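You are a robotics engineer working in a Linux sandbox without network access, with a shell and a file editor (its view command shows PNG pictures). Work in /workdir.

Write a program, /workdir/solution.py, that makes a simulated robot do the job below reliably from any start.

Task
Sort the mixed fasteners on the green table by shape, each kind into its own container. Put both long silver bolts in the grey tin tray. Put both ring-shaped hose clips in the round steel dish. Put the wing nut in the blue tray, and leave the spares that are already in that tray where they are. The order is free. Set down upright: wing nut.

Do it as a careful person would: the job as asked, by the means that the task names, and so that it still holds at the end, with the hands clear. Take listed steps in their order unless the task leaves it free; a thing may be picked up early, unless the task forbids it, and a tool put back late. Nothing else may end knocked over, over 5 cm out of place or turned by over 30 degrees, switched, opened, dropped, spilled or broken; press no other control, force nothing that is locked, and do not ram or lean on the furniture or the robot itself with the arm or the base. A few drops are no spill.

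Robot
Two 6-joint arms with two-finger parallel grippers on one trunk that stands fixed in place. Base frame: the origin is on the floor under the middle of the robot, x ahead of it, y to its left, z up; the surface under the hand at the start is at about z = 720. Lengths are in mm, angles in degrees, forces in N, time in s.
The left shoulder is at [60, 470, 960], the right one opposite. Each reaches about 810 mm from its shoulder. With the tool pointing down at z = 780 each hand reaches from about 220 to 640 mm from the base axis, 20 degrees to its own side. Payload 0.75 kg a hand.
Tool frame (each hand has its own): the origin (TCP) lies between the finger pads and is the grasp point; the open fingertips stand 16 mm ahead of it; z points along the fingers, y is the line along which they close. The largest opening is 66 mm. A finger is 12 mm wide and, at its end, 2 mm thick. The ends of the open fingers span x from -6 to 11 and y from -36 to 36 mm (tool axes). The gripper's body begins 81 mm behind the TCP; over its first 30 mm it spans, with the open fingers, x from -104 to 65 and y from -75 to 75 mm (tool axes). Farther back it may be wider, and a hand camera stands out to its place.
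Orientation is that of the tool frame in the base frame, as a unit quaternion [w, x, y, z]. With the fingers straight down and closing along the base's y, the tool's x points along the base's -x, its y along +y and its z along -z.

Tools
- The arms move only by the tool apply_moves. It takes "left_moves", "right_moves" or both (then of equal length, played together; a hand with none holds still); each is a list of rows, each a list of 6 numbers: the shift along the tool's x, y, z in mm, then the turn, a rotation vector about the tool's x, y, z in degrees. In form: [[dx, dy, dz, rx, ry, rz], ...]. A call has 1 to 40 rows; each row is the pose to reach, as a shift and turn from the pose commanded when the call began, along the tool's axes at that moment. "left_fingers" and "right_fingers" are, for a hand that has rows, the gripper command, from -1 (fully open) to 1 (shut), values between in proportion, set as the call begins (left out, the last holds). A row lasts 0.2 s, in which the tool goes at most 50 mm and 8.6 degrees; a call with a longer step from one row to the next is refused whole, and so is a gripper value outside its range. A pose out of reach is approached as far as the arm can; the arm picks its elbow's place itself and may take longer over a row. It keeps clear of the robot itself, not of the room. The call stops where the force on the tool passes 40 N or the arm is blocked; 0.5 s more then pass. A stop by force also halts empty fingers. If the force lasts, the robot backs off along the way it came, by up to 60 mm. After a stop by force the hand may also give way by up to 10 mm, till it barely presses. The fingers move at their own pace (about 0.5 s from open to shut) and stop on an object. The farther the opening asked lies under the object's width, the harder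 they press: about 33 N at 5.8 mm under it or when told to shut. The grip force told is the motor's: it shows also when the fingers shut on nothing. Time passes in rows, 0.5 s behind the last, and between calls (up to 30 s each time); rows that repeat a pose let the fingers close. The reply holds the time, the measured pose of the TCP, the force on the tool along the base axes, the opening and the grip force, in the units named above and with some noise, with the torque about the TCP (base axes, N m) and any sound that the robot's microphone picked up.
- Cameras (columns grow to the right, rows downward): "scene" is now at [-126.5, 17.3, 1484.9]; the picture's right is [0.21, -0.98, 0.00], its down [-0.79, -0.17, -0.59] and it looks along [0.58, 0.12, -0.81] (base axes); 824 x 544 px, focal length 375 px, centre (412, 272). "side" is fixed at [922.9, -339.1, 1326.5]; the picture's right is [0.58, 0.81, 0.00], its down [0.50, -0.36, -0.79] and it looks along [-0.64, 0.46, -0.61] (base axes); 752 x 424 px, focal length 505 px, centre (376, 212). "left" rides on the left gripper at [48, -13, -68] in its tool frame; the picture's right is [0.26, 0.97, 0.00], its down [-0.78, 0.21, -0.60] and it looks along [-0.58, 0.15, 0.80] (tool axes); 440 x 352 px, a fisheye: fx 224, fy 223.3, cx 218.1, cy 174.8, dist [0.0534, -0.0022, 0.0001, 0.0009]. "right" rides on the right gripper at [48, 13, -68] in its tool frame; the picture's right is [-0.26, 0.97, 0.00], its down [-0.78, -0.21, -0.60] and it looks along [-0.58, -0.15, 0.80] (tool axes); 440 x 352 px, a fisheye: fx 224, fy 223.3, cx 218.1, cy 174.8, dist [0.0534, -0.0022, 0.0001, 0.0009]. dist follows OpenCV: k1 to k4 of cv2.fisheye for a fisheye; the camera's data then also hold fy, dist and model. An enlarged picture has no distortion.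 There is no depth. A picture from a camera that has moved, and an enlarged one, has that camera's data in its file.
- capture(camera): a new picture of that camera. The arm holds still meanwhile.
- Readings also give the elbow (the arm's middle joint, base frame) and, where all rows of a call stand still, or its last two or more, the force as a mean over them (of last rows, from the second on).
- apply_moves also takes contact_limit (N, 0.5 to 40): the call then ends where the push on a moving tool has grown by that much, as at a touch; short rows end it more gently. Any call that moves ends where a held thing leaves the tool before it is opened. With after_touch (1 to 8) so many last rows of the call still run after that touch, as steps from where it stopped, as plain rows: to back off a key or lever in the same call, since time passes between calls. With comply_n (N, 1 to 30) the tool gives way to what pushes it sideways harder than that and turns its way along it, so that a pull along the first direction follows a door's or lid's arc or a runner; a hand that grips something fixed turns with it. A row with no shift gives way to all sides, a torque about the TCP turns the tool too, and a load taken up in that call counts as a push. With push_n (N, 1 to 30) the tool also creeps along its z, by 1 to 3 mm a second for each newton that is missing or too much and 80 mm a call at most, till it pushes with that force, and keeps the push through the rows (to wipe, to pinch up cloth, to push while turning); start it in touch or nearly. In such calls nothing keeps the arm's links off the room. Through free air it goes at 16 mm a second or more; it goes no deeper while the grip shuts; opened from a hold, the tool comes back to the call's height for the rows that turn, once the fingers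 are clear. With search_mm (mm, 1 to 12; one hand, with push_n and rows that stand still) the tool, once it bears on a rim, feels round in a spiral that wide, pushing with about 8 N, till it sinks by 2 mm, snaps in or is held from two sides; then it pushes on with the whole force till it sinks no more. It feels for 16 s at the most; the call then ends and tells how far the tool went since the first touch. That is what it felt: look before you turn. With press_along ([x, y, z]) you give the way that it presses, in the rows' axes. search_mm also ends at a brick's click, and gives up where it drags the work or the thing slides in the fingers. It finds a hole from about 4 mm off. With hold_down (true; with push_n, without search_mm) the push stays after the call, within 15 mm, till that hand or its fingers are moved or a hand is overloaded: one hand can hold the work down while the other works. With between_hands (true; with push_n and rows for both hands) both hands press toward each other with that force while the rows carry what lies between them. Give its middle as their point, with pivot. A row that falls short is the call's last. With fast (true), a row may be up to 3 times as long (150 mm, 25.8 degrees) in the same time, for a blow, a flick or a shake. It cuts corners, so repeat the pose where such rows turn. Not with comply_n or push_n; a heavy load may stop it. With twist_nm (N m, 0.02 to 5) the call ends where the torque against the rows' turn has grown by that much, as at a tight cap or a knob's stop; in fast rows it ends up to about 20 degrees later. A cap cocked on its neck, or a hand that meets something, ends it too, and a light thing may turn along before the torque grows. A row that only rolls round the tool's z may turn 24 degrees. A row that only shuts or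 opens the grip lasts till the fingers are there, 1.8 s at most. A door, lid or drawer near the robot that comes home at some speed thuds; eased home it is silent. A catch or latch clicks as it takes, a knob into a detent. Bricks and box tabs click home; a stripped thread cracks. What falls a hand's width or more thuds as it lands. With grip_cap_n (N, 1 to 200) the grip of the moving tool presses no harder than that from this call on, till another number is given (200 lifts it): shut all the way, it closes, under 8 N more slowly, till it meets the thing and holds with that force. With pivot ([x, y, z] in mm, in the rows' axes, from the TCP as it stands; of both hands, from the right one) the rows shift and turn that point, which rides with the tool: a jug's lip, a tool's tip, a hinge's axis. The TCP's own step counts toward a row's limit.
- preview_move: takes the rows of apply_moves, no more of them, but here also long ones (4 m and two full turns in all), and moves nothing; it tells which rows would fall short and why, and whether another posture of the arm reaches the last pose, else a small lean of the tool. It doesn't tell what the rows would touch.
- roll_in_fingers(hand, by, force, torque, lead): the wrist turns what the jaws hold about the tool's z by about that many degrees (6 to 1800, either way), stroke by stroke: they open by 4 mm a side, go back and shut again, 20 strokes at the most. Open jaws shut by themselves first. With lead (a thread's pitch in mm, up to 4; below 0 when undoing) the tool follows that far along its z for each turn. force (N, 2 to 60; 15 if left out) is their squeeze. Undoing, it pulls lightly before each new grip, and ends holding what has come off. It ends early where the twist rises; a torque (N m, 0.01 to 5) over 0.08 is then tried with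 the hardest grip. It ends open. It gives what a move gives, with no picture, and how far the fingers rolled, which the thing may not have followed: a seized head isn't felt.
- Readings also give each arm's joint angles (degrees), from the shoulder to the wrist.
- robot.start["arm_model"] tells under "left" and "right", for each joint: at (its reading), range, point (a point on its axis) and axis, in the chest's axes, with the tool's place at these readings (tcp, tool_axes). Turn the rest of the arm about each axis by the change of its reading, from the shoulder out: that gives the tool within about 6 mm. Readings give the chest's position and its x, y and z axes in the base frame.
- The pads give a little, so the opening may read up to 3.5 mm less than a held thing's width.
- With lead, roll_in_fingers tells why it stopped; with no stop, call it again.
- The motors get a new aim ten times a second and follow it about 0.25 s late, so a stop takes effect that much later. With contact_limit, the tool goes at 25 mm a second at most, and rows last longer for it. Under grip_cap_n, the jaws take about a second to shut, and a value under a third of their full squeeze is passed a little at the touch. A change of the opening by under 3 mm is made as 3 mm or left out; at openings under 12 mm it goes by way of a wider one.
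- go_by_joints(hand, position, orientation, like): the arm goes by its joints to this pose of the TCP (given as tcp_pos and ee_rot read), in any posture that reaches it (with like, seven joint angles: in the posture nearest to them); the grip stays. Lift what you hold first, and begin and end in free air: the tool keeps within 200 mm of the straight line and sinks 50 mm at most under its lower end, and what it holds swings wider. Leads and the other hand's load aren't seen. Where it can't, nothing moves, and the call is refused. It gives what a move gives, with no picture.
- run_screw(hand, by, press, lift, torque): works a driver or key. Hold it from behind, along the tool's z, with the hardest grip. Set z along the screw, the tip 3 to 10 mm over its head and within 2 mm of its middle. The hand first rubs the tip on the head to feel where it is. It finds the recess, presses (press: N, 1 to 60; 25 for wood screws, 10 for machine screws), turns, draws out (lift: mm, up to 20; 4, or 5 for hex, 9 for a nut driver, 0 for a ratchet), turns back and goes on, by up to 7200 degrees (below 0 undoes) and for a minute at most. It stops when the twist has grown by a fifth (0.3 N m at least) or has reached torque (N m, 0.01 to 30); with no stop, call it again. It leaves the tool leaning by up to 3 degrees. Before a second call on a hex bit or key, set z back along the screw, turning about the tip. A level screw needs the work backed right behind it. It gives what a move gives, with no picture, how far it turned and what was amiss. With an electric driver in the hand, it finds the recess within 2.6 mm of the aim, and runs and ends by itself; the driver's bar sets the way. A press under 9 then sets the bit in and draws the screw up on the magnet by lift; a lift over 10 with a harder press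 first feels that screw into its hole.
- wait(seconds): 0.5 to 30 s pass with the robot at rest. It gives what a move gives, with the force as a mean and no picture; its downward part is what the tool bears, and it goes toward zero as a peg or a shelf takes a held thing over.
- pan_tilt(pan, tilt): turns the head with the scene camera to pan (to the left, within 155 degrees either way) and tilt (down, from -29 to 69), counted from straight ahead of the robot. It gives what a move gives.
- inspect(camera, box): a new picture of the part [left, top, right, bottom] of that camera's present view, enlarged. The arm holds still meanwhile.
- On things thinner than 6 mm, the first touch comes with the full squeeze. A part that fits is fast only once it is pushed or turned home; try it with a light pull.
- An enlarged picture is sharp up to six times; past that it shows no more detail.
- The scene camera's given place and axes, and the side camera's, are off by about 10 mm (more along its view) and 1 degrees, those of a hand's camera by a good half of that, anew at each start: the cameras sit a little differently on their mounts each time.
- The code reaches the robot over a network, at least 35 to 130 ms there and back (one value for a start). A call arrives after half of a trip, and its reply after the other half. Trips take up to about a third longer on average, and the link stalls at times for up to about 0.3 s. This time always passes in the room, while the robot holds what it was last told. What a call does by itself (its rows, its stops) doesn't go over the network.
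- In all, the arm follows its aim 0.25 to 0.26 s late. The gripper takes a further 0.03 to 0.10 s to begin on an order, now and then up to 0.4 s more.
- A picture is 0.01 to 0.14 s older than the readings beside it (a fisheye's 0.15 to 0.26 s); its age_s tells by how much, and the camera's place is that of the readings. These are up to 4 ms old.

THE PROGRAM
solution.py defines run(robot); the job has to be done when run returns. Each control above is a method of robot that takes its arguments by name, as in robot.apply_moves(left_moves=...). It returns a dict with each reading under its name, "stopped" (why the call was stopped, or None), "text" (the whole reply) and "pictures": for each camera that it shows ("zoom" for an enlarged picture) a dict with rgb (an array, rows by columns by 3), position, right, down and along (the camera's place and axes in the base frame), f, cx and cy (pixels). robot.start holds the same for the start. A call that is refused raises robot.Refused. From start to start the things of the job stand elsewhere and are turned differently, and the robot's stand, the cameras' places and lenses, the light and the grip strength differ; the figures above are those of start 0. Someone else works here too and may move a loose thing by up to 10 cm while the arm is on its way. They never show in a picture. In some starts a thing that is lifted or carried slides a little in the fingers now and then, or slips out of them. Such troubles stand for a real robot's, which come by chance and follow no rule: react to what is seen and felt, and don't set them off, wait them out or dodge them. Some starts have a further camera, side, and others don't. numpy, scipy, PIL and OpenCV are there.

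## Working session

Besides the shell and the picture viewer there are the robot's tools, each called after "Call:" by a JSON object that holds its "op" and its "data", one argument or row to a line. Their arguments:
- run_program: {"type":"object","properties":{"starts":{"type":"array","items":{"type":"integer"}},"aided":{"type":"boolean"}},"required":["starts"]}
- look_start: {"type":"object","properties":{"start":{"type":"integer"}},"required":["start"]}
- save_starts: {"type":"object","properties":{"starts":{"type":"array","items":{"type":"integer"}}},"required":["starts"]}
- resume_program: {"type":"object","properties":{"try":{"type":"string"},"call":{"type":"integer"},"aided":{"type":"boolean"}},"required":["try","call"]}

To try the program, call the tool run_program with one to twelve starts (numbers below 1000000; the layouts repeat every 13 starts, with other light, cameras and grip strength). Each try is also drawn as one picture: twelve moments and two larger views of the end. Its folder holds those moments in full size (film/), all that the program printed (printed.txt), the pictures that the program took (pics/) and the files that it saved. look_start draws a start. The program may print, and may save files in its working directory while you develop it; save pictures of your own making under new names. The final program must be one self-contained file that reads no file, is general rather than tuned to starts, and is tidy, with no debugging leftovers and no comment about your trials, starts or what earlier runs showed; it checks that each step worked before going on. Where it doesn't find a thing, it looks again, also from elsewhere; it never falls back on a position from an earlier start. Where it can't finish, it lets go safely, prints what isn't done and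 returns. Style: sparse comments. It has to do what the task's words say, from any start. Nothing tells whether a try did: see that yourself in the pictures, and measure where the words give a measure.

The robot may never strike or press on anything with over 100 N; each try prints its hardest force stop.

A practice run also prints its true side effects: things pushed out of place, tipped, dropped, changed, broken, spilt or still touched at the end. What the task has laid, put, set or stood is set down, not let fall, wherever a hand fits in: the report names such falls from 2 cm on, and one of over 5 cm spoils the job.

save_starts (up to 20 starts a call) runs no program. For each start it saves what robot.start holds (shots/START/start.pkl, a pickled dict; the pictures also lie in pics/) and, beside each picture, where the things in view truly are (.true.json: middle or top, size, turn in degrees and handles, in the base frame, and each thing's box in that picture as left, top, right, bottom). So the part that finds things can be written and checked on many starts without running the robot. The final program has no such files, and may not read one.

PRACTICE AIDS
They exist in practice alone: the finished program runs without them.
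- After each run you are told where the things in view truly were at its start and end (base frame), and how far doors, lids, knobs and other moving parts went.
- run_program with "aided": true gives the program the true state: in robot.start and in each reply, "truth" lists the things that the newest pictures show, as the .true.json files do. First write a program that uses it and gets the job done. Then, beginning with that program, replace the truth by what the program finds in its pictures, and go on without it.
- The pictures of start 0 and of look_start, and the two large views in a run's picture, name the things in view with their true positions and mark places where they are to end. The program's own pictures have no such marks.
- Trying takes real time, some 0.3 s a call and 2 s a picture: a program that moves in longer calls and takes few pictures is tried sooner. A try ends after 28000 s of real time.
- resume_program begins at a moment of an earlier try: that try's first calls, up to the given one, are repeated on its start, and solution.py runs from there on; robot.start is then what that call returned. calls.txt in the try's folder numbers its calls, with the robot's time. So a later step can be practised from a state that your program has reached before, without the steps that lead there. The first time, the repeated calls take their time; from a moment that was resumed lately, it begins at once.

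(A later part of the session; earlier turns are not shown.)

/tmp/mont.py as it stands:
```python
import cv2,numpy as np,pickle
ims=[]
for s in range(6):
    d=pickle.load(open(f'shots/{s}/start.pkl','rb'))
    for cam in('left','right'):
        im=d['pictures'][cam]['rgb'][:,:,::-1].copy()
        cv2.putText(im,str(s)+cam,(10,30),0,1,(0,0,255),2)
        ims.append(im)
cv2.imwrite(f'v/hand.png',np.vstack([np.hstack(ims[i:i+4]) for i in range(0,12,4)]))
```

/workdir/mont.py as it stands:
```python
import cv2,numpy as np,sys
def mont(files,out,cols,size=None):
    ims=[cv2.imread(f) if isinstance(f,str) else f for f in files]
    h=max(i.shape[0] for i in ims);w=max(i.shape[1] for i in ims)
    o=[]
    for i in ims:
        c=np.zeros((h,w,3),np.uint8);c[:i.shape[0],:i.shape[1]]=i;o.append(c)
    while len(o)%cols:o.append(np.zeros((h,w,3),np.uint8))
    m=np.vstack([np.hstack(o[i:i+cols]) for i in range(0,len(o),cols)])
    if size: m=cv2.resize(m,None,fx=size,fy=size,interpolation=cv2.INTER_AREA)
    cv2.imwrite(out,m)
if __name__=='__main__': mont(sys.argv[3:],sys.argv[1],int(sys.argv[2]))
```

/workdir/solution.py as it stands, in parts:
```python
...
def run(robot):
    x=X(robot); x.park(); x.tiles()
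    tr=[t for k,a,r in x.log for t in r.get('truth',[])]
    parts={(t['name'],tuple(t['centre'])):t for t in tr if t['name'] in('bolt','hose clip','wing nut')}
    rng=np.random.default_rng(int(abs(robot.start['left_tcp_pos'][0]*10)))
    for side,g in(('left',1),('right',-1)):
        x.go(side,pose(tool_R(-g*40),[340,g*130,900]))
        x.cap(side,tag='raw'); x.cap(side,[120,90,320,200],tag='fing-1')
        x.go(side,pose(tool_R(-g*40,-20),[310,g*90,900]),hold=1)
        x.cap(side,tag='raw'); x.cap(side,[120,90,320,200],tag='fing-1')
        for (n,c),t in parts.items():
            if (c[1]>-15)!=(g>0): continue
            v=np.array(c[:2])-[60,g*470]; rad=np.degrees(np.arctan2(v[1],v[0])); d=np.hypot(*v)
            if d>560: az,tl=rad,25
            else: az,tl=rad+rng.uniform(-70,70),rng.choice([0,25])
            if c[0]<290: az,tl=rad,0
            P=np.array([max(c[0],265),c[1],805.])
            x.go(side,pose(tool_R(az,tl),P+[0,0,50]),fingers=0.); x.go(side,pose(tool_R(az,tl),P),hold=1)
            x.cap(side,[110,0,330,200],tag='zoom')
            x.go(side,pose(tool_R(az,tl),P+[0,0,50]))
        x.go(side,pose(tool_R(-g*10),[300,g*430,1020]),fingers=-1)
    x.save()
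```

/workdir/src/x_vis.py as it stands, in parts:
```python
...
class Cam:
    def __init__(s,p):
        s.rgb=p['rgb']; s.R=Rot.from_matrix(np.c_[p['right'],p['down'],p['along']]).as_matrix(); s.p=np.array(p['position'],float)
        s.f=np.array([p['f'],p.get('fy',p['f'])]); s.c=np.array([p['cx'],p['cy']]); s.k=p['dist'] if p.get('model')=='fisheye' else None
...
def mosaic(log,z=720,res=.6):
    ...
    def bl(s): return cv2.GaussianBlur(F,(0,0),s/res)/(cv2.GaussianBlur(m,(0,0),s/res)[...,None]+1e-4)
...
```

View /workdir/v/a.png

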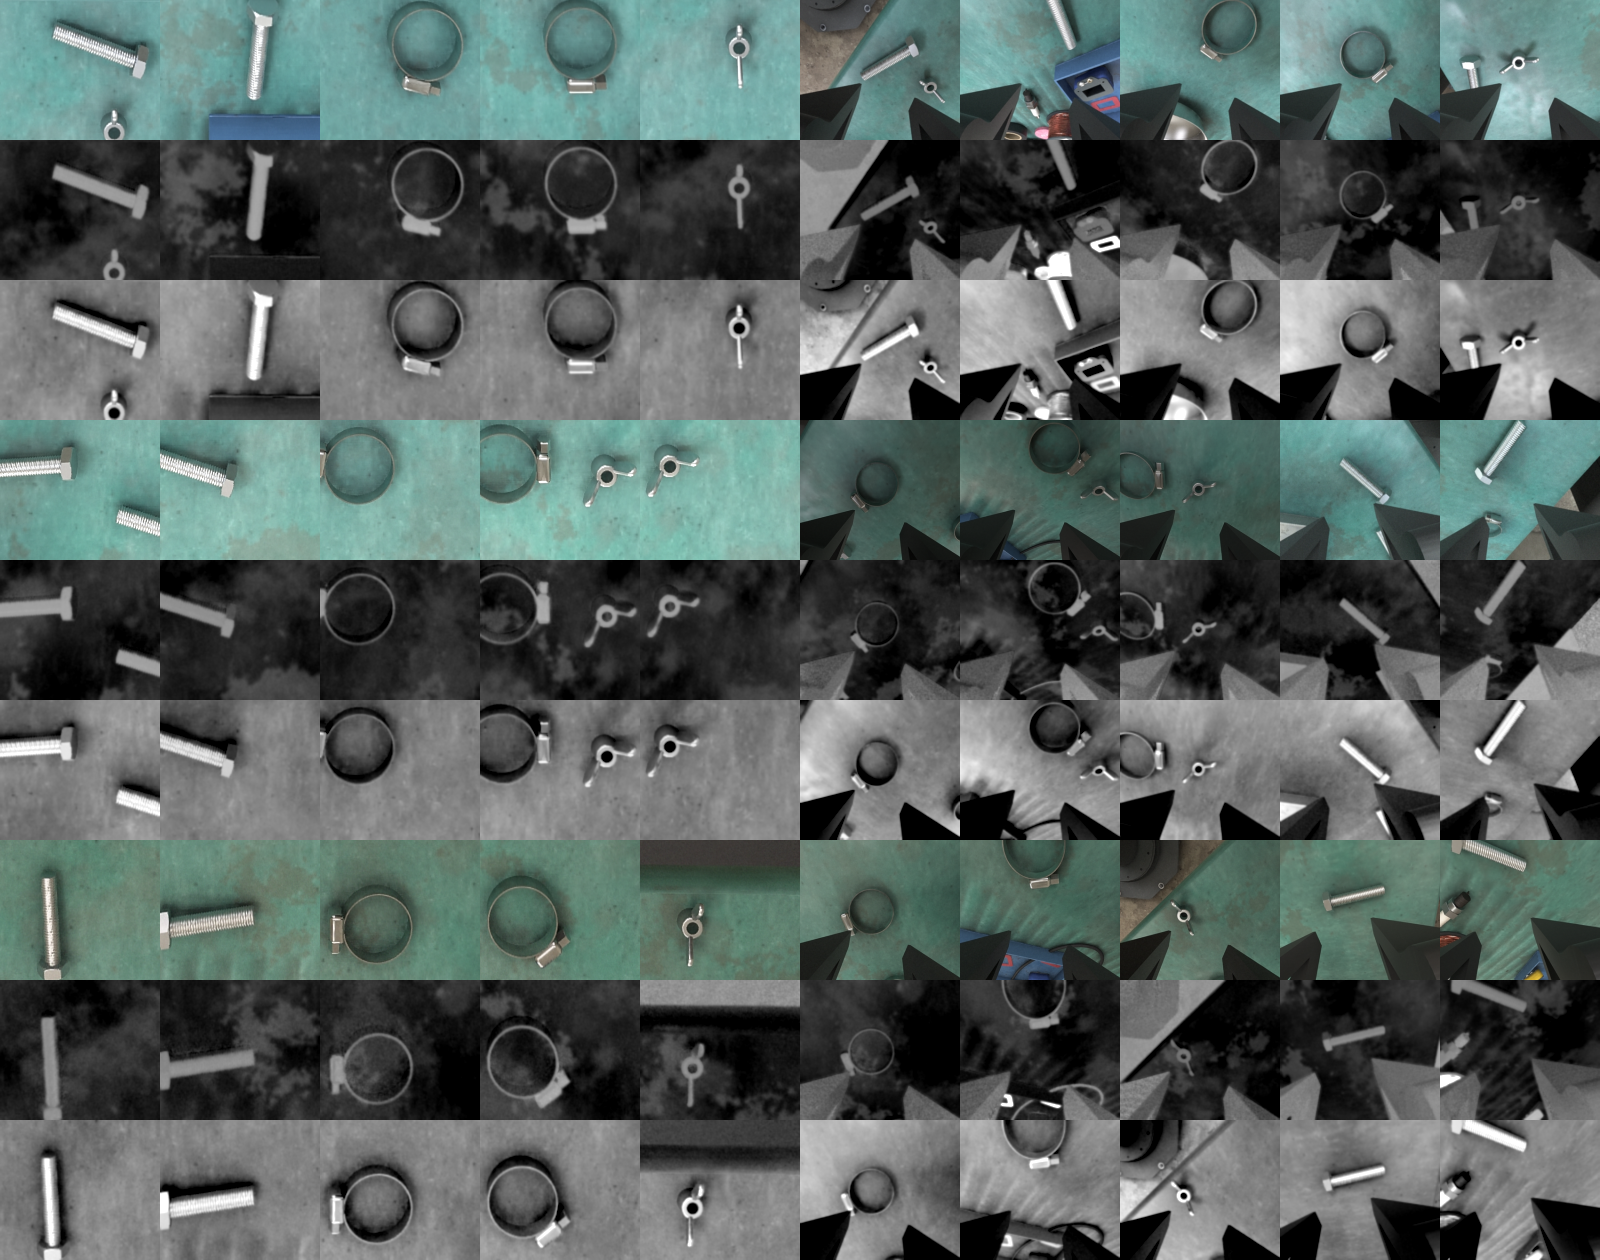

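```bash
cd /workdir; cat > /tmp/an8.py <<'E'
import sys,glob;sys.path.insert(0,'src');sys.path.insert(0,'.')
from x_vis import *
from mont import mont
ims=[]
for st in('006_start15','006_start22','003_start5'):
    log=pickle.load(open(f'runs/{st}/log.pkl','rb')); M,(x0,y0,res)=mosaic(log,720,1.2)
    M=M[40:500,80:700][::-1,::-1]
    L=np.log(cv2.GaussianBlur(M.astype(np.float32),(0,0),.7)+4)
    gr=L[...,1]-(L[...,0]+L[...,2])/2; bl=L[...,2]-L[...,0]
    g0=np.median(gr); print(st,g0,np.median(bl))
    ims+=[M[...,::-1],cv2.applyColorMap(np.uint8(np.clip(gr/g0*128+32,0,255)),cv2.COLORMAP_TURBO),cv2.applyColorMap(np.uint8(np.clip((bl-np.median(bl))*160+128,0,255)),cv2.COLORMAP_TURBO)]
    for k,a,r in log:
        if k=='pic':
            im=list(r['pictures'].values())[0]['rgb'];L=np.log(cv2.GaussianBlur(im.astype(np.float32),(0,0),1.2)+4);gr=L[...,1]-(L[...,0]+L[...,2])/2; bl=L[...,2]-L[...,0];s=(gr>.08)
            print(a[0][0]+'%.2f/%.2f'%(np.median(gr[s]),np.median(bl[s])),end=' ')
    print()
mont(ims,'v/a.png',3,.85)
E
python3 /tmp/an8.py | cut -c1-330
```

```text
006_start15 0.16735625 0.29602742
s0.18/0.30 s0.18/0.32 s0.18/0.32 s0.19/0.33 s0.18/0.29 s0.16/0.28 s0.18/0.29 l0.16/0.27 l0.17/0.29 l0.16/0.28 l0.16/0.28 l0.18/0.29 l0.16/0.28 l0.18/0.31 l0.16/0.28 l0.15/0.26 r0.15/0.30 r0.17/0.33 r0.15/0.30 r0.15/0.31 
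006_start22 0.17136788 0.10331917
s0.19/0.11 s0.17/0.10 s0.20/0.13 s0.21/0.14 s0.18/0.11 s0.18/0.12 s0.20/0.12 l0.18/0.12 l0.19/0.14 l0.19/0.13 l0.19/0.13 l0.18/0.12 l0.20/0.16 l0.20/0.13 r0.18/0.12 r0.20/0.15 r0.18/0.12 r0.19/0.12 r0.19/0.13 r0.20/0.14 
003_start5 0.14804459 0.037368774
s0.17/0.05 s0.15/0.05 s0.18/0.08 s0.19/0.09 s0.15/0.03 s0.15/0.04 s0.17/0.05 l0.17/0.15 l0.17/0.16 l0.17/0.16 l0.18/0.17 l0.17/0.15 l0.17/0.16 l0.18/0.16 l0.18/0.16 l0.17/0.15 l0.17/0.16 l0.18/0.18 l0.18/0.17 l0.17/0.13 l0.16/0.15 l0.19/0.17 l0.20/0.20 l0.19/0.18 l0.19/0.18 l0.19/0.18 r0.18/0.09 r0.17/0.09 r0.18/0.09 r0.18/0.10 
```

View /workdir/v/a.png

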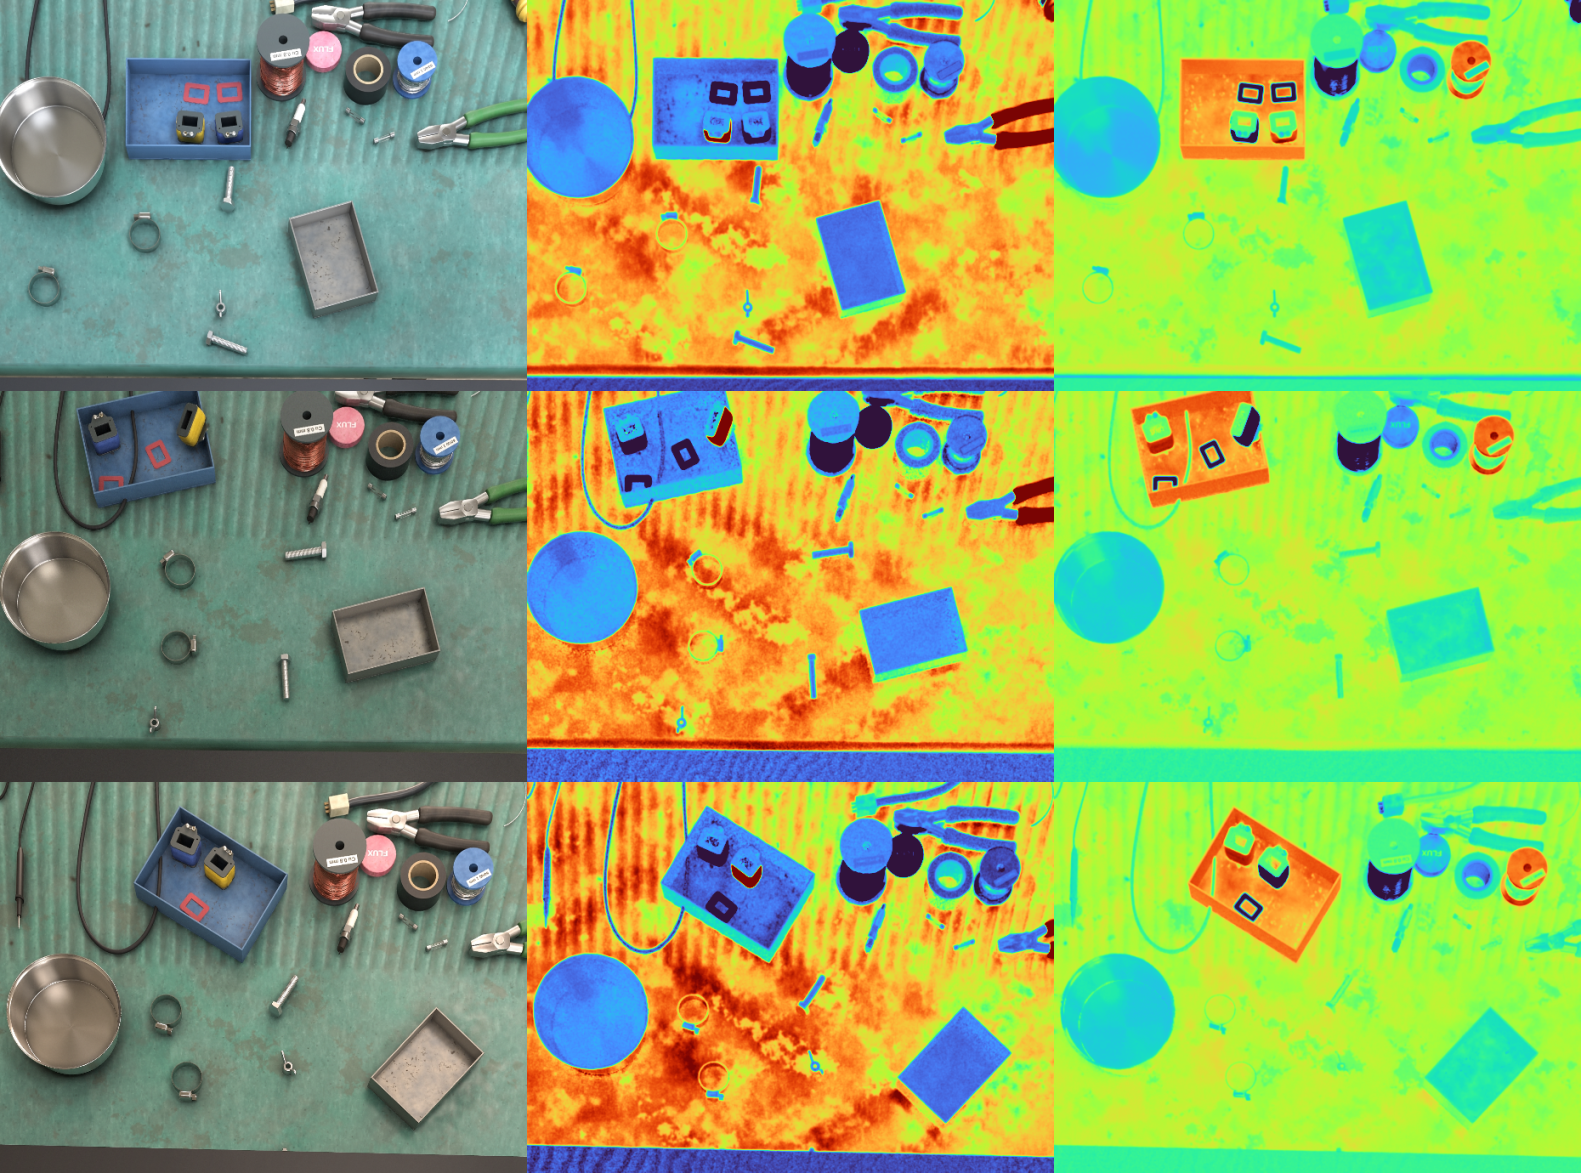

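```bash
cd /workdir; cat > src/a_head.py <<'E'
"""Sort bolts, hose clips and a wing nut into their containers.

The head camera maps the table from above. Every hand picture is matched to the table's
texture in that map, which tells where the hand truly is. The map's frame is the base frame
with the table top at z = 0. Lengths are in mm, angles in degrees.
"""
from dataclasses import dataclass, replace
from functools import cached_property

import cv2
import numpy as np
from scipy import ndimage
from scipy.optimize import least_squares
from scipy.spatial.transform import Rotation

TABLE_Z = 720.0
MAP_LOW = np.array([150.0, -480.0])
MAP_SIZE = np.array([660.0, 960.0])
MAP_RES = 0.6
UP = np.array([0.0, 0.0, 1.0])


class Trouble(Exception):
    """A step did not work; look again and plan anew."""


# ---------------------------------------------------------------- geometry

def turn(axis, angle):
    """Rotation matrices about the x (0), y (1) or z (2) axis."""
    a = np.radians(np.asarray(angle, float))
    i, j = (axis + 1) % 3, (axis + 2) % 3
    R = np.zeros(a.shape + (3, 3))
    R[..., axis, axis] = 1
    R[..., i, i] = R[..., j, j] = np.cos(a)
    R[..., j, i] = np.sin(a)
    R[..., i, j] = -np.sin(a)
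    return R


def pose(R, p):
    T = np.zeros(np.broadcast_shapes(np.shape(R)[:-2], np.shape(p)[:-1]) + (4, 4))
    T[..., :3, :3], T[..., :3, 3], T[..., 3, 3] = R, p, 1
    return T


def carry(T, points):
    """Points (n, 3) moved by one pose or by a stack of poses."""
    return points @ np.swapaxes(T[..., :3, :3], -1, -2) + T[..., None, :3, 3]


def nudged(T, change):
    """T shifted by change[:3] and turned about its own origin by the rotation vector change[3:]."""
    R = Rotation.from_rotvec(change[3:], degrees=True).as_matrix()
    return pose(R @ T[:3, :3], T[:3, 3] + change[:3])


def difference(T, base):
    """The change for which nudged(base, change) is T."""
    R = Rotation.from_matrix(T[:3, :3] @ base[:3, :3].T)
    return np.r_[T[:3, 3] - base[:3, 3], R.as_rotvec(degrees=True)]


def wrap(angle, period=360):
    return (angle + period / 2) % period - period / 2


def heading(angle):
    a = np.radians(angle)
    return np.stack([np.cos(a), np.sin(a), np.zeros_like(a)], -1)


def lattice(*axes):
    return np.stack(np.meshgrid(*axes, indexing="ij"), -1).reshape(-1, len(axes))


def plane(low, size, res, z):
    """A level grid of points: rows run along x, columns along y."""
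    x, y = (low[k] + res * np.arange(int(size[k] / res), dtype=np.float32) for k in (0, 1))
    return np.stack(np.broadcast_arrays(x[:, None], y[None], np.float32(z)), -1)


def blur(image, sigma):
    return cv2.GaussianBlur(image.astype(np.float32), (0, 0), sigma)


def disc(radius):
    r = np.arange(-int(radius), int(radius) + 1)
    return (np.hypot(r[:, None], r) <= radius).astype(np.uint8)

E
cat > src/b_view.py <<'E'

# ---------------------------------------------------------------- pictures

class View:
    """A picture, its lens, and its camera's pose in the map's frame."""

    def __init__(self, rgb, T, f, centre, dist=None, paint=None):
        self.rgb, self.T, self.dist = rgb, T, dist
        self.f, self.centre = np.asarray(f, float), np.asarray(centre, float) - 0.5
        self.paint = self.table_paint() if paint is None else paint

    @classmethod
    def of(cls, reply, paint=None):
        pic = next(iter(reply["pictures"].values()))
        R = Rotation.from_matrix(np.c_[pic["right"], pic["down"], pic["along"]]).as_matrix()
        dist = pic["dist"] if pic.get("model") == "fisheye" else None
        return cls(pic["rgb"], pose(R, pic["position"] - TABLE_Z * UP),
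                   (pic["f"], pic.get("fy", pic["f"])), (pic["cx"], pic["cy"]), dist, paint)

    @property
    def eye(self):
        return self.T[:3, 3]

    def project(self, points):
        d = (points - self.eye.astype(points.dtype)) @ self.T[:3, :3].astype(points.dtype)
        if self.dist is None:
            scale = 1 / np.maximum(d[..., 2], 1e-3)
        else:
            r = np.maximum(np.hypot(d[..., 0], d[..., 1]), 1e-6)
            a = np.arctan2(r, d[..., 2])
            scale = a * np.polyval([*self.dist[::-1], 1], a * a) / r
        return (self.centre + self.f * d[..., :2] * scale[..., None]).astype(np.float32)

    def sample(self, image, points, outside=0):
        """The image's values where the points appear."""
        uv = np.clip(self.project(points), -9, 9999).reshape(-1, 2)
        count = len(uv)
        uv = np.pad(uv, ((0, 1024 - count % 1024), (0, 0))).reshape(-1, 1024, 2)
        values = cv2.remap(image.astype(np.float32, copy=False), uv, None, cv2.INTER_LINEAR,
                           borderValue=(outside,) * 4)
        return values.reshape((-1,) + image.shape[2:])[:count].reshape(points.shape[:-1] + image.shape[2:])

    @cached_property
    def log(self):
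        return np.log(blur(self.rgb, 0.8) + 4)

    def table_paint(self):
        """How green and how blue the table's paint looks to this camera."""
        r, g, b = self.log[::3, ::3].reshape(-1, 3).T
        green = g - (r + b) / 2
        painted = (green > 0.09) & (green < 0.35) & (g > 3.6)
        if painted.sum() < 200:
            return 0.17, 0.2
        return float(np.median(green[painted])), float(np.median((b - r)[painted]))

    @cached_property
    def green(self):
        """0 on neutral things, 1 on the table."""
        return self.log @ np.float32([-0.5, 1, -0.5]) / self.paint[0]

    @cached_property
    def blue(self):
        """About 0 on the table, 0.5 on the blue tray, -0.3 on metal, below -0.8 on red."""
        return self.log[..., 2] - self.log[..., 0] - self.paint[1]

    @cached_property
    def shine(self):
        """High on the upward faces of metal parts."""
        return self.log @ np.float32([1.3, -1.6, 0.7])

    @cached_property
    def light(self):
        """Brightness against the table's."""
        painted = self.green > 0.6
        level = np.median(self.log[..., 1][painted]) if painted.sum() > 500 else 4.8
        return np.exp(self.log[..., 1] - level)

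    @cached_property
    def table(self):
        green, blue = blur(self.green, 1.2), blur(self.blue, 1.2)
        return (green > 0.36) & (green < 2.0) & (blue > -0.45) & (blue < 0.3) & (self.light > 0.4)


def stitch(tiles):
    """Pictures taken from one place, joined into one that looks straight down."""
    grid = plane(MAP_LOW, MAP_SIZE, MAP_RES, 0)
    total, weight = np.zeros(grid.shape, np.float32), np.zeros(grid.shape[:2], np.float32)
    for tile in tiles:
        inside = np.pad(np.ones(np.subtract(tile.rgb.shape[:2], 6), np.uint8), 3)
        w = tile.sample(cv2.distanceTransform(inside, cv2.DIST_L2, 3) ** 2, grid)
        total += tile.sample(tile.rgb, grid) * w[..., None]
        weight += w
    eye = tiles[0].eye
    R = np.array([[0, 1, 0], [1, 0, 0], [0, 0, -1.0]])
    return View(total / np.maximum(weight, 1e-6)[..., None], pose(R, eye), (eye[2] / MAP_RES,) * 2,
                (eye[:2] - MAP_LOW)[::-1] / MAP_RES + 0.5)


def table_texture(view, low, size, res, reach=np.inf):
    """The paint's fine pattern seen from above, at even contrast, and where it is seen."""
    grid = plane(low, size, res, 0)
    seen = view.sample(view.table, grid) > 0.99
    seen &= np.linalg.norm(grid[..., :2] - view.eye[:2], axis=-1) < reach
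    seen = cv2.erode(seen.astype(np.uint8), disc(2)).astype(np.float32)
    log = view.sample(view.log, grid)
    layers = np.dstack([log[..., 1], log[..., 1] - log[..., 0]]) * seen[..., None]

    def smooth(image, sigma):
        return blur(image, sigma) / (blur(seen, sigma)[..., None] + 1e-4)

    detail = (smooth(layers, 0.9) - smooth(layers, 4.5)) * seen[..., None]
    power = smooth(detail ** 2, 9).sum(2, keepdims=True)
    return detail / np.sqrt(power + 0.005 ** 2), seen


class TableMap:
    """The table's texture, against which a hand camera's pose is measured."""

    def __init__(self):
        self.levels = {}

    def add(self, view, reach=np.inf):
        for res in (MAP_RES, 2 * MAP_RES):
            texture, seen = table_texture(view, MAP_LOW, MAP_SIZE, res, reach)
            old, known = self.levels.get(res, (texture, seen))
            self.levels[res] = np.where(known[..., None] > 0, old, texture), np.maximum(known, seen)

    def match(self, view, res, half, search):
        """Table points as the view has them, and where the map has the same patches."""
        full = self.levels[res][0]
        reach = max(1.8 * view.eye[2], 190)
        first = np.clip((view.eye[:2] - reach - MAP_LOW) // res, 0, np.subtract(full.shape[:2], 60)).astype(int)
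        count = np.minimum(int(2 * reach / res), full.shape[:2] - first)
        low = MAP_LOW + first * res
        texture, seen = table_texture(view, low, (count + 0.5) * res, res, reach)
        s = int(search / res)
        full = cv2.copyMakeBorder(full, s, s, s, s, cv2.BORDER_CONSTANT)[first[0]:, first[1]:]
        pairs = []
        for i, j in lattice(range(half, count[0] - half, half), range(half, count[1] - half, half)):
            window = np.s_[i - half:i + half + 1, j - half:j + half + 1]
            if not seen[i, j] or seen[window].mean() < 0.65:
                continue
            around = full[i - half:i + half + 2 * s + 1, j - half:j + half + 2 * s + 1]
            fit = cv2.matchTemplate(around, texture[window], cv2.TM_CCORR) / (2 * half + 1) ** 2
            a, b = np.unravel_index(fit.argmax(), fit.shape)
            if 0 < a < 2 * s and 0 < b < 2 * s and fit[a, b] > 0.2:
                shift = np.array([a + summit(fit[a - 1:a + 2, b]), b + summit(fit[a, b - 1:b + 2])]) - s
                pairs.append([(i, j), (i, j) + shift])
        return low + res * np.reshape(pairs, (-1, 2, 2)).transpose(1, 0, 2)

    def locate(self, view, doubt):
        """Correct the view's pose. Returns the matched rays and map points, or None."""
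        guess = view.T
        for res, half, search in ((2 * MAP_RES, 16, doubt), (MAP_RES, 20, 6), (MAP_RES, 20, 3)):
            here, there = self.match(view, res, half, search)
            good = cv2.findHomography(here, there, cv2.RANSAC, 2.5 * res)[1] if len(here) >= 8 else None
            if good is None or good.sum() < (7 if search == doubt else 20):
                view.T = guess
                return None
            good = good.ravel() > 0
            rays = (np.c_[here[good], np.zeros(good.sum())] - view.eye) @ view.T[:3, :3]
            there = there[good]

            def misfit(change):
                return np.r_[(on_table(nudged(guess, change), rays) - there).ravel(),
                             change * [0.02, 0.02, 0.02, 0.3, 0.3, 0.3]]

            fit = least_squares(misfit, difference(view.T, guess), loss="soft_l1", f_scale=res / 2)
            view.T = nudged(guess, fit.x)
        if np.median(np.abs(fit.fun)) > 0.7 or np.abs(fit.x[3:]).max() > 10:
            view.T = guess
            return None
        return rays, there


def summit(three):
    """Offset of the peak of a parabola through three values."""
    a, b, c = three
    return 0.5 * (a - c) / np.minimum(a - 2 * b + c, -1e-9)


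def on_table(T, rays, z=0):
    d = rays @ T[:3, :3].T
    return T[:2, 3] + d[..., :2] * (z - T[2, 3]) / d[..., 2:]


def head_tilt(top, sightings):
    """The turn of the head camera that makes its map agree best with the hand pictures."""
    head_rays = [(np.c_[there, np.zeros(len(there))] - top.eye) @ top.T[:3, :3] for _, _, there in sightings]

    def misfit(x):
        head = nudged(top.T, np.r_[0, 0, 0, x[:2], 0])
        parts = [on_table(nudged(T, change), rays) - on_table(head, seen)
                 for (T, rays, _), seen, change in zip(sightings, head_rays, x[2:].reshape(-1, 6))]
        return np.r_[np.concatenate(parts).ravel(), 0.5 * x[:2]]

    return least_squares(misfit, np.zeros(2 + 6 * len(sightings)), loss="soft_l1", f_scale=0.3).x[:2]

E
cat > src/c_things.py <<'E'

# ---------------------------------------------------------------- things

@dataclass
class Thing:
    kind: str
    at: np.ndarray  # the middle of its underside
    yaw: float
    score: float = 1.0

    @property
    def T(self):
        return pose(turn(2, self.yaw), self.at)

    def local(self, points):
        return (points - self.at) @ turn(2, self.yaw)


# length, width and height of the rim; the dish is round
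CONTAINERS = {"tin tray": (130, 90, 22), "steel dish": (150, 150, 42), "blue tray": (170, 120, 22)}
FLOOR_Z = 2.0
HOME = {"bolt": "tin tray", "hose clip": "steel dish", "wing nut": "blue tray"}
COUNT = {"bolt": 2, "hose clip": 2, "wing nut": 1}


def depth_inside(container, points):
    """How far inside the container's rim the points lie, seen from above."""
    length, width, _ = CONTAINERS[container.kind]
    x, y = np.moveaxis(np.abs(container.local(points)[..., :2]), -1, 0)
    if container.kind == "steel dish":
        return length / 2 - np.hypot(x, y)
    return np.minimum(length / 2 - x, width / 2 - y)


def rim_outline(kind):
    """Points on the rim's outer edge, and their outward directions."""
    length, width, height = CONTAINERS[kind]
    if kind == "steel dish":
        normals = heading(np.arange(0, 360, 4.0))
        return normals * length / 2 + height * UP, normals
    points, normals = [], []
    for angle, out, along in ((0, length, width), (90, width, length), (180, length, width), (270, width, length)):
        for s in np.arange(4 - along / 2, along / 2 - 3, 4.0):
            points.append(heading(angle) * out / 2 + heading(angle + 90) * s + height * UP)
            normals.append(heading(angle))
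    return np.array(points), np.array(normals)


def fit_rim(view, container, scaled=False):
    """The container fitted to the edges near its rim, and its size against the expected one."""
    outline, normals = rim_outline(container.kind)
    outside = blur(np.clip(view.green, -0.2, 0.8), 0.8)
    x = np.array([*container.at[:2], container.yaw, 1.0])

    def placed(x):
        return carry(pose(turn(2, x[2]), np.r_[x[:2], 0]), outline * [x[3], x[3], 1])

    for span in (9, 4, 2.5):
        steps = np.arange(-span - 0.75, span + 0.8, 0.25)
        points, across = placed(x), normals @ turn(2, x[2]).T
        line = points[:, None] + across[:, None] * steps[:, None]
        profile = view.sample(outside, line)
        rise = profile[:, 6:] - profile[:, :-6]
        visible = view.sample(view.light, line).mean(1) > 0.3
        edges = points + across * steps[3:-3][rise.argmax(1), None]
        sharp = visible & (rise.max(1) > 0.1)
        if sharp.sum() < 12:
            return replace(container, score=0.0), 1.0
        start = x.copy()

        def misfit(x):
            gap = ((placed(x) - edges) * across).sum(1)
            return np.r_[gap[sharp], (x[:3] - start[:3]) * 0.05, (x[3] - 1) * (1 if scaled else 1e4)]

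        fit = least_squares(misfit, x, loss="cauchy", f_scale=span / 6, x_scale=[1, 1, 1, 0.01])
        x = fit.x
    score = (np.abs(fit.fun[:-4]) < 1.2).sum() / max(visible.sum(), 40)
    return Thing(container.kind, np.r_[x[:2], 0], x[2], score), x[3]


def find_container(view, kind, scaled=False):
    length, width, height = CONTAINERS[kind]
    res = 3.0
    if kind == "blue tray":
        colour = view.blue > 0.25
    else:
        colour = (view.green < 0.36) & (np.abs(view.blue + 0.3) < 0.35) & (view.light > 0.25)
    grid = plane(MAP_LOW, MAP_SIZE, res, height)
    area = view.sample(colour, grid)
    patch = plane((-120, -120), (243, 243), res, 0)
    best = None
    for yaw in [0] if kind == "steel dish" else range(0, 180, 5):
        depth = depth_inside(Thing(kind, np.zeros(3), yaw), patch)
        inner, border, band = depth > 0, (depth > 0) & (depth < 9), (depth < 0) & (depth > -9)
        kernel = 0.5 * inner / inner.sum() + 0.5 * border / border.sum() - band / band.sum()
        fit = cv2.filter2D(area, -1, kernel.astype(np.float32), borderType=cv2.BORDER_CONSTANT)
        cell = np.unravel_index(fit.argmax(), fit.shape)
        if best is None or fit[cell] > best.score:
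            best = Thing(kind, np.r_[grid[cell][:2], 0], yaw, fit[cell])
    container, scale = fit_rim(view, best, scaled)
    return (container, scale) if best.score > 0.45 and container.score > 0.5 else (None, 1.0)


@dataclass
class Shape:
    """A part as bright ridges: rows of point, direction, distance to the dark on either side."""
    ridges: np.ndarray
    anchor: np.ndarray  # a place amid bright metal
    period: float = 360
    contrast: float = 0.3


def ridge(points, direction, gap):
    points = np.atleast_2d(points)
    return np.c_[points, np.broadcast_to(direction, points.shape), np.full(len(points), gap)]


def ring(radius, z, angles, gap):
    angles = np.asarray(angles, float)
    return ridge(heading(angles) * radius + z * UP, heading(angles + 90), gap)


CLIP_RADIUS = 20.6
SHAPES = {
    "bolt": Shape(np.vstack([
        ridge(lattice(np.linspace(-18, 26, 8), [-2.2, 2.2], [9.5]), (1, 0, 0), 9.5),
        ridge(lattice([-25], [-6, -3, 3, 6], [13]), (1, 0, 0), 17)]), np.array([0, 0, 9.5]), contrast=0.35),
    "hose clip": Shape(np.vstack([
        ring(CLIP_RADIUS, 11, np.arange(35, 330, 14.5), 2.0),
        ridge(lattice([24.8], [-5, -2.5, 0, 2.5, 5], [11]), (0, 1, 0), 7)]), np.array([24.8, 0, 11]), contrast=0.18),
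    "wing nut": Shape(np.vstack([
        ring(5.2, 10, [45, 75, 105, 135, -45, -75, -105, -135], 3.8),
        *[ridge(np.linspace((9.5 * s, 0, 14), (17 * s, 0, 18), 4), (0.88 * s, 0, 0.47), 3.2) for s in (1, -1)]]),
        np.array([0, 0, 10.0]), period=180),
}


def ridge_score(view, shape, places, yaws, bright):
    """How well the shape shows at each of the places (n, 3) with each of the yaws."""
    R = turn(2, yaws).astype(np.float32)
    ridges = shape.ridges.astype(np.float32)
    offsets, along = (np.swapaxes(R @ ridges[:, k:k + 3].T, 1, 2) for k in (0, 3))
    across = np.cross(along, (places.mean(0) - view.eye).astype(np.float32))
    across *= ridges[:, 6:] / (np.linalg.norm(across, axis=-1, keepdims=True) + 1e-6)
    points = places.astype(np.float32)[:, None, None] + offsets
    sides = np.maximum(view.sample(view.shine, points + across, 9), view.sample(view.shine, points - across, 9))
    rise = (view.sample(bright, points) - sides) / shape.contrast
    return np.tanh(1.5 * np.maximum(rise, -0.15)).mean(-1)


def refine_part(view, part, first_step=1.0):
    shape = SHAPES[part.kind]
    at, yaw = part.at, part.yaw
    for step in first_step * np.array([1, 1, 0.5, 0.25]):
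        places = at + lattice(*[np.arange(-2, 3) * step] * 2, [0])
        yaws = yaw + np.arange(-2, 3) * step * 3
        score = ridge_score(view, shape, places, yaws, view.shine)
        weight = np.exp((score - score.max()) / 0.01)
        at, yaw = np.average(places, 0, weight.sum(1)), np.average(yaws, 0, weight.sum(0))
    return Thing(part.kind, at, wrap(yaw), float(score.max()))


def find_parts(view, kind, low, size, z=0.0, most=8):
    """The best matches for a kind of part that lies at height z within a rectangle."""
    shape = SHAPES[kind]
    res = 2.0
    grid = plane(low, size, res / 2, z + shape.anchor[2])
    shine = blur(view.sample(view.shine, grid), 0.8)
    metal = cv2.morphologyEx(shine, cv2.MORPH_TOPHAT, disc(11)) * (view.sample(view.light, grid) > 0.6)
    metal = cv2.dilate(metal, disc(5 if kind == "wing nut" else 1))[::2, ::2]
    anchors = grid[::2, ::2][metal > 0.25]
    if not len(anchors):
        return []
    pixels = view.f[0] / np.linalg.norm(anchors.mean(0) - view.eye)
    bright = cv2.dilate(view.shine, disc(max(1.0 * pixels, 1)))
    yaws = np.arange(0, shape.period, 8.0)
    about_anchor = replace(shape, ridges=shape.ridges - np.r_[shape.anchor, 0, 0, 0, 0])
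    tiles = (anchors[:, :2] // 50) @ [100, 1]
    found = []
    for tile in np.unique(tiles):
        places = anchors[tiles == tile]
        score = ridge_score(view, about_anchor, places, yaws, bright)
        found += [(row.max(), place, yaws[row.argmax()]) for row, place in zip(score, places)]
    parts, tried = [], []
    for score, place, yaw in sorted(found, key=lambda f: -f[0]):
        if len(tried) == 3 * most or score < 0.35:
            break
        if all(np.linalg.norm(place - other) > 5 for other in tried):
            tried.append(place)
            parts.append(refine_part(view, Thing(kind, place - turn(2, yaw) @ shape.anchor, yaw)))
    return distinct(parts)[:most]


def distinct(parts, apart=22):
    kept = []
    for part in sorted(parts, key=lambda p: -p.score):
        if all(np.linalg.norm((part.at - other.at)[:2]) > apart for other in kept):
            kept.append(part)
    return kept

E
cat > build.sh <<'E'
#!/bin/bash
cd /workdir; cat src/[a-h]_*.py > sol.py
E
chmod +x build.sh; ./build.sh; cat > t_common.py <<'E'
import sys,glob,pickle,time
from sol import *
from mont import mont
np.set_printoptions(precision=1,suppress=True,linewidth=200)
NAMES={'tin scrap tray':'tin tray','steel parts dish':'steel dish','blue spares tray':'blue tray'}
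def logs(): return sorted(glob.glob('runs/003*/log.pkl')+glob.glob('runs/006*/log.pkl'),key=lambda f:int(f.split('start')[1].split('/')[0])%13)
def tiles_of(log): return [View.of(r) for k,a,r in log if k=='pic' and a[2]=='tile']
def truth_of(log): return [(NAMES.get(t['name'],t['name']),np.array(t['centre']),t.get('yaw')) for t in log[0][2]['truth']]
E
cat > /tmp/t1.py <<'E'
import sys;sys.path.insert(0,'.')
from t_common import *
out={}
for f in logs():
    log=pickle.load(open(f,'rb')); t0=time.time()
    tiles=tiles_of(log); top=stitch(tiles); tm=TableMap(); tm.add(top); t1=time.time()
    S=[]
    for k,a,r in log:
        if k=='pic' and a[2]=='raw' and r['pictures'][a[0]]['position'][2]>940:
            v=View.of(r); m=tm.locate(v,50)
            if m is None: print('fail',end=' ');continue
            S.append((v.T,*m))
    t2=time.time(); tilt=head_tilt(top,S); each=[head_tilt(top,[s]) for s in S]
    top.T=nudged(top.T,np.r_[0,0,0,tilt,0]); t3=time.time()
    C=[find_container(top,k,True) for k in CONTAINERS]
    sc=np.median([s for c,s in C]); top.T[2,3]/=sc
    C2=[find_container(top,k)[0] for k in CONTAINERS]
    tr={n:(c,y) for n,c,y in truth_of(log)}
    d=np.array([c.at[:2]-tr[c.kind][0][:2] for c in C2])
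    A=np.array([c.at[:2] for c in C2]);B=A-d
    print(f[9:16],[len(s[1]) for s in S],'tilt',tilt,np.std(each,0).round(2),'scale',*['%.3f(%.2f)'%(s,c.score) for c,s in C],'dist ratio %.3f %.3f %.3f'%tuple(np.linalg.norm(A[i]-A[i-1])/np.linalg.norm(B[i]-B[i-1]) for i in range(3)),'off',d.mean(0),'t %.1f %.1f %.1f %.1f'%(t1-t0,t2-t1,t3-t2,time.time()-t3))
    out[f]=(tilt,sc)
pickle.dump(out,open('/tmp/cal.pkl','wb'))
E
python3 /tmp/t1.py
```

```text
Traceback (most recent call last):
  File "/tmp/t1.py", line 19, in <module>
    d=np.array([c.at[:2]-tr[c.kind][0][:2] for c in C2])
                ^^^^
AttributeError: 'NoneType' object has no attribute 'at'
```

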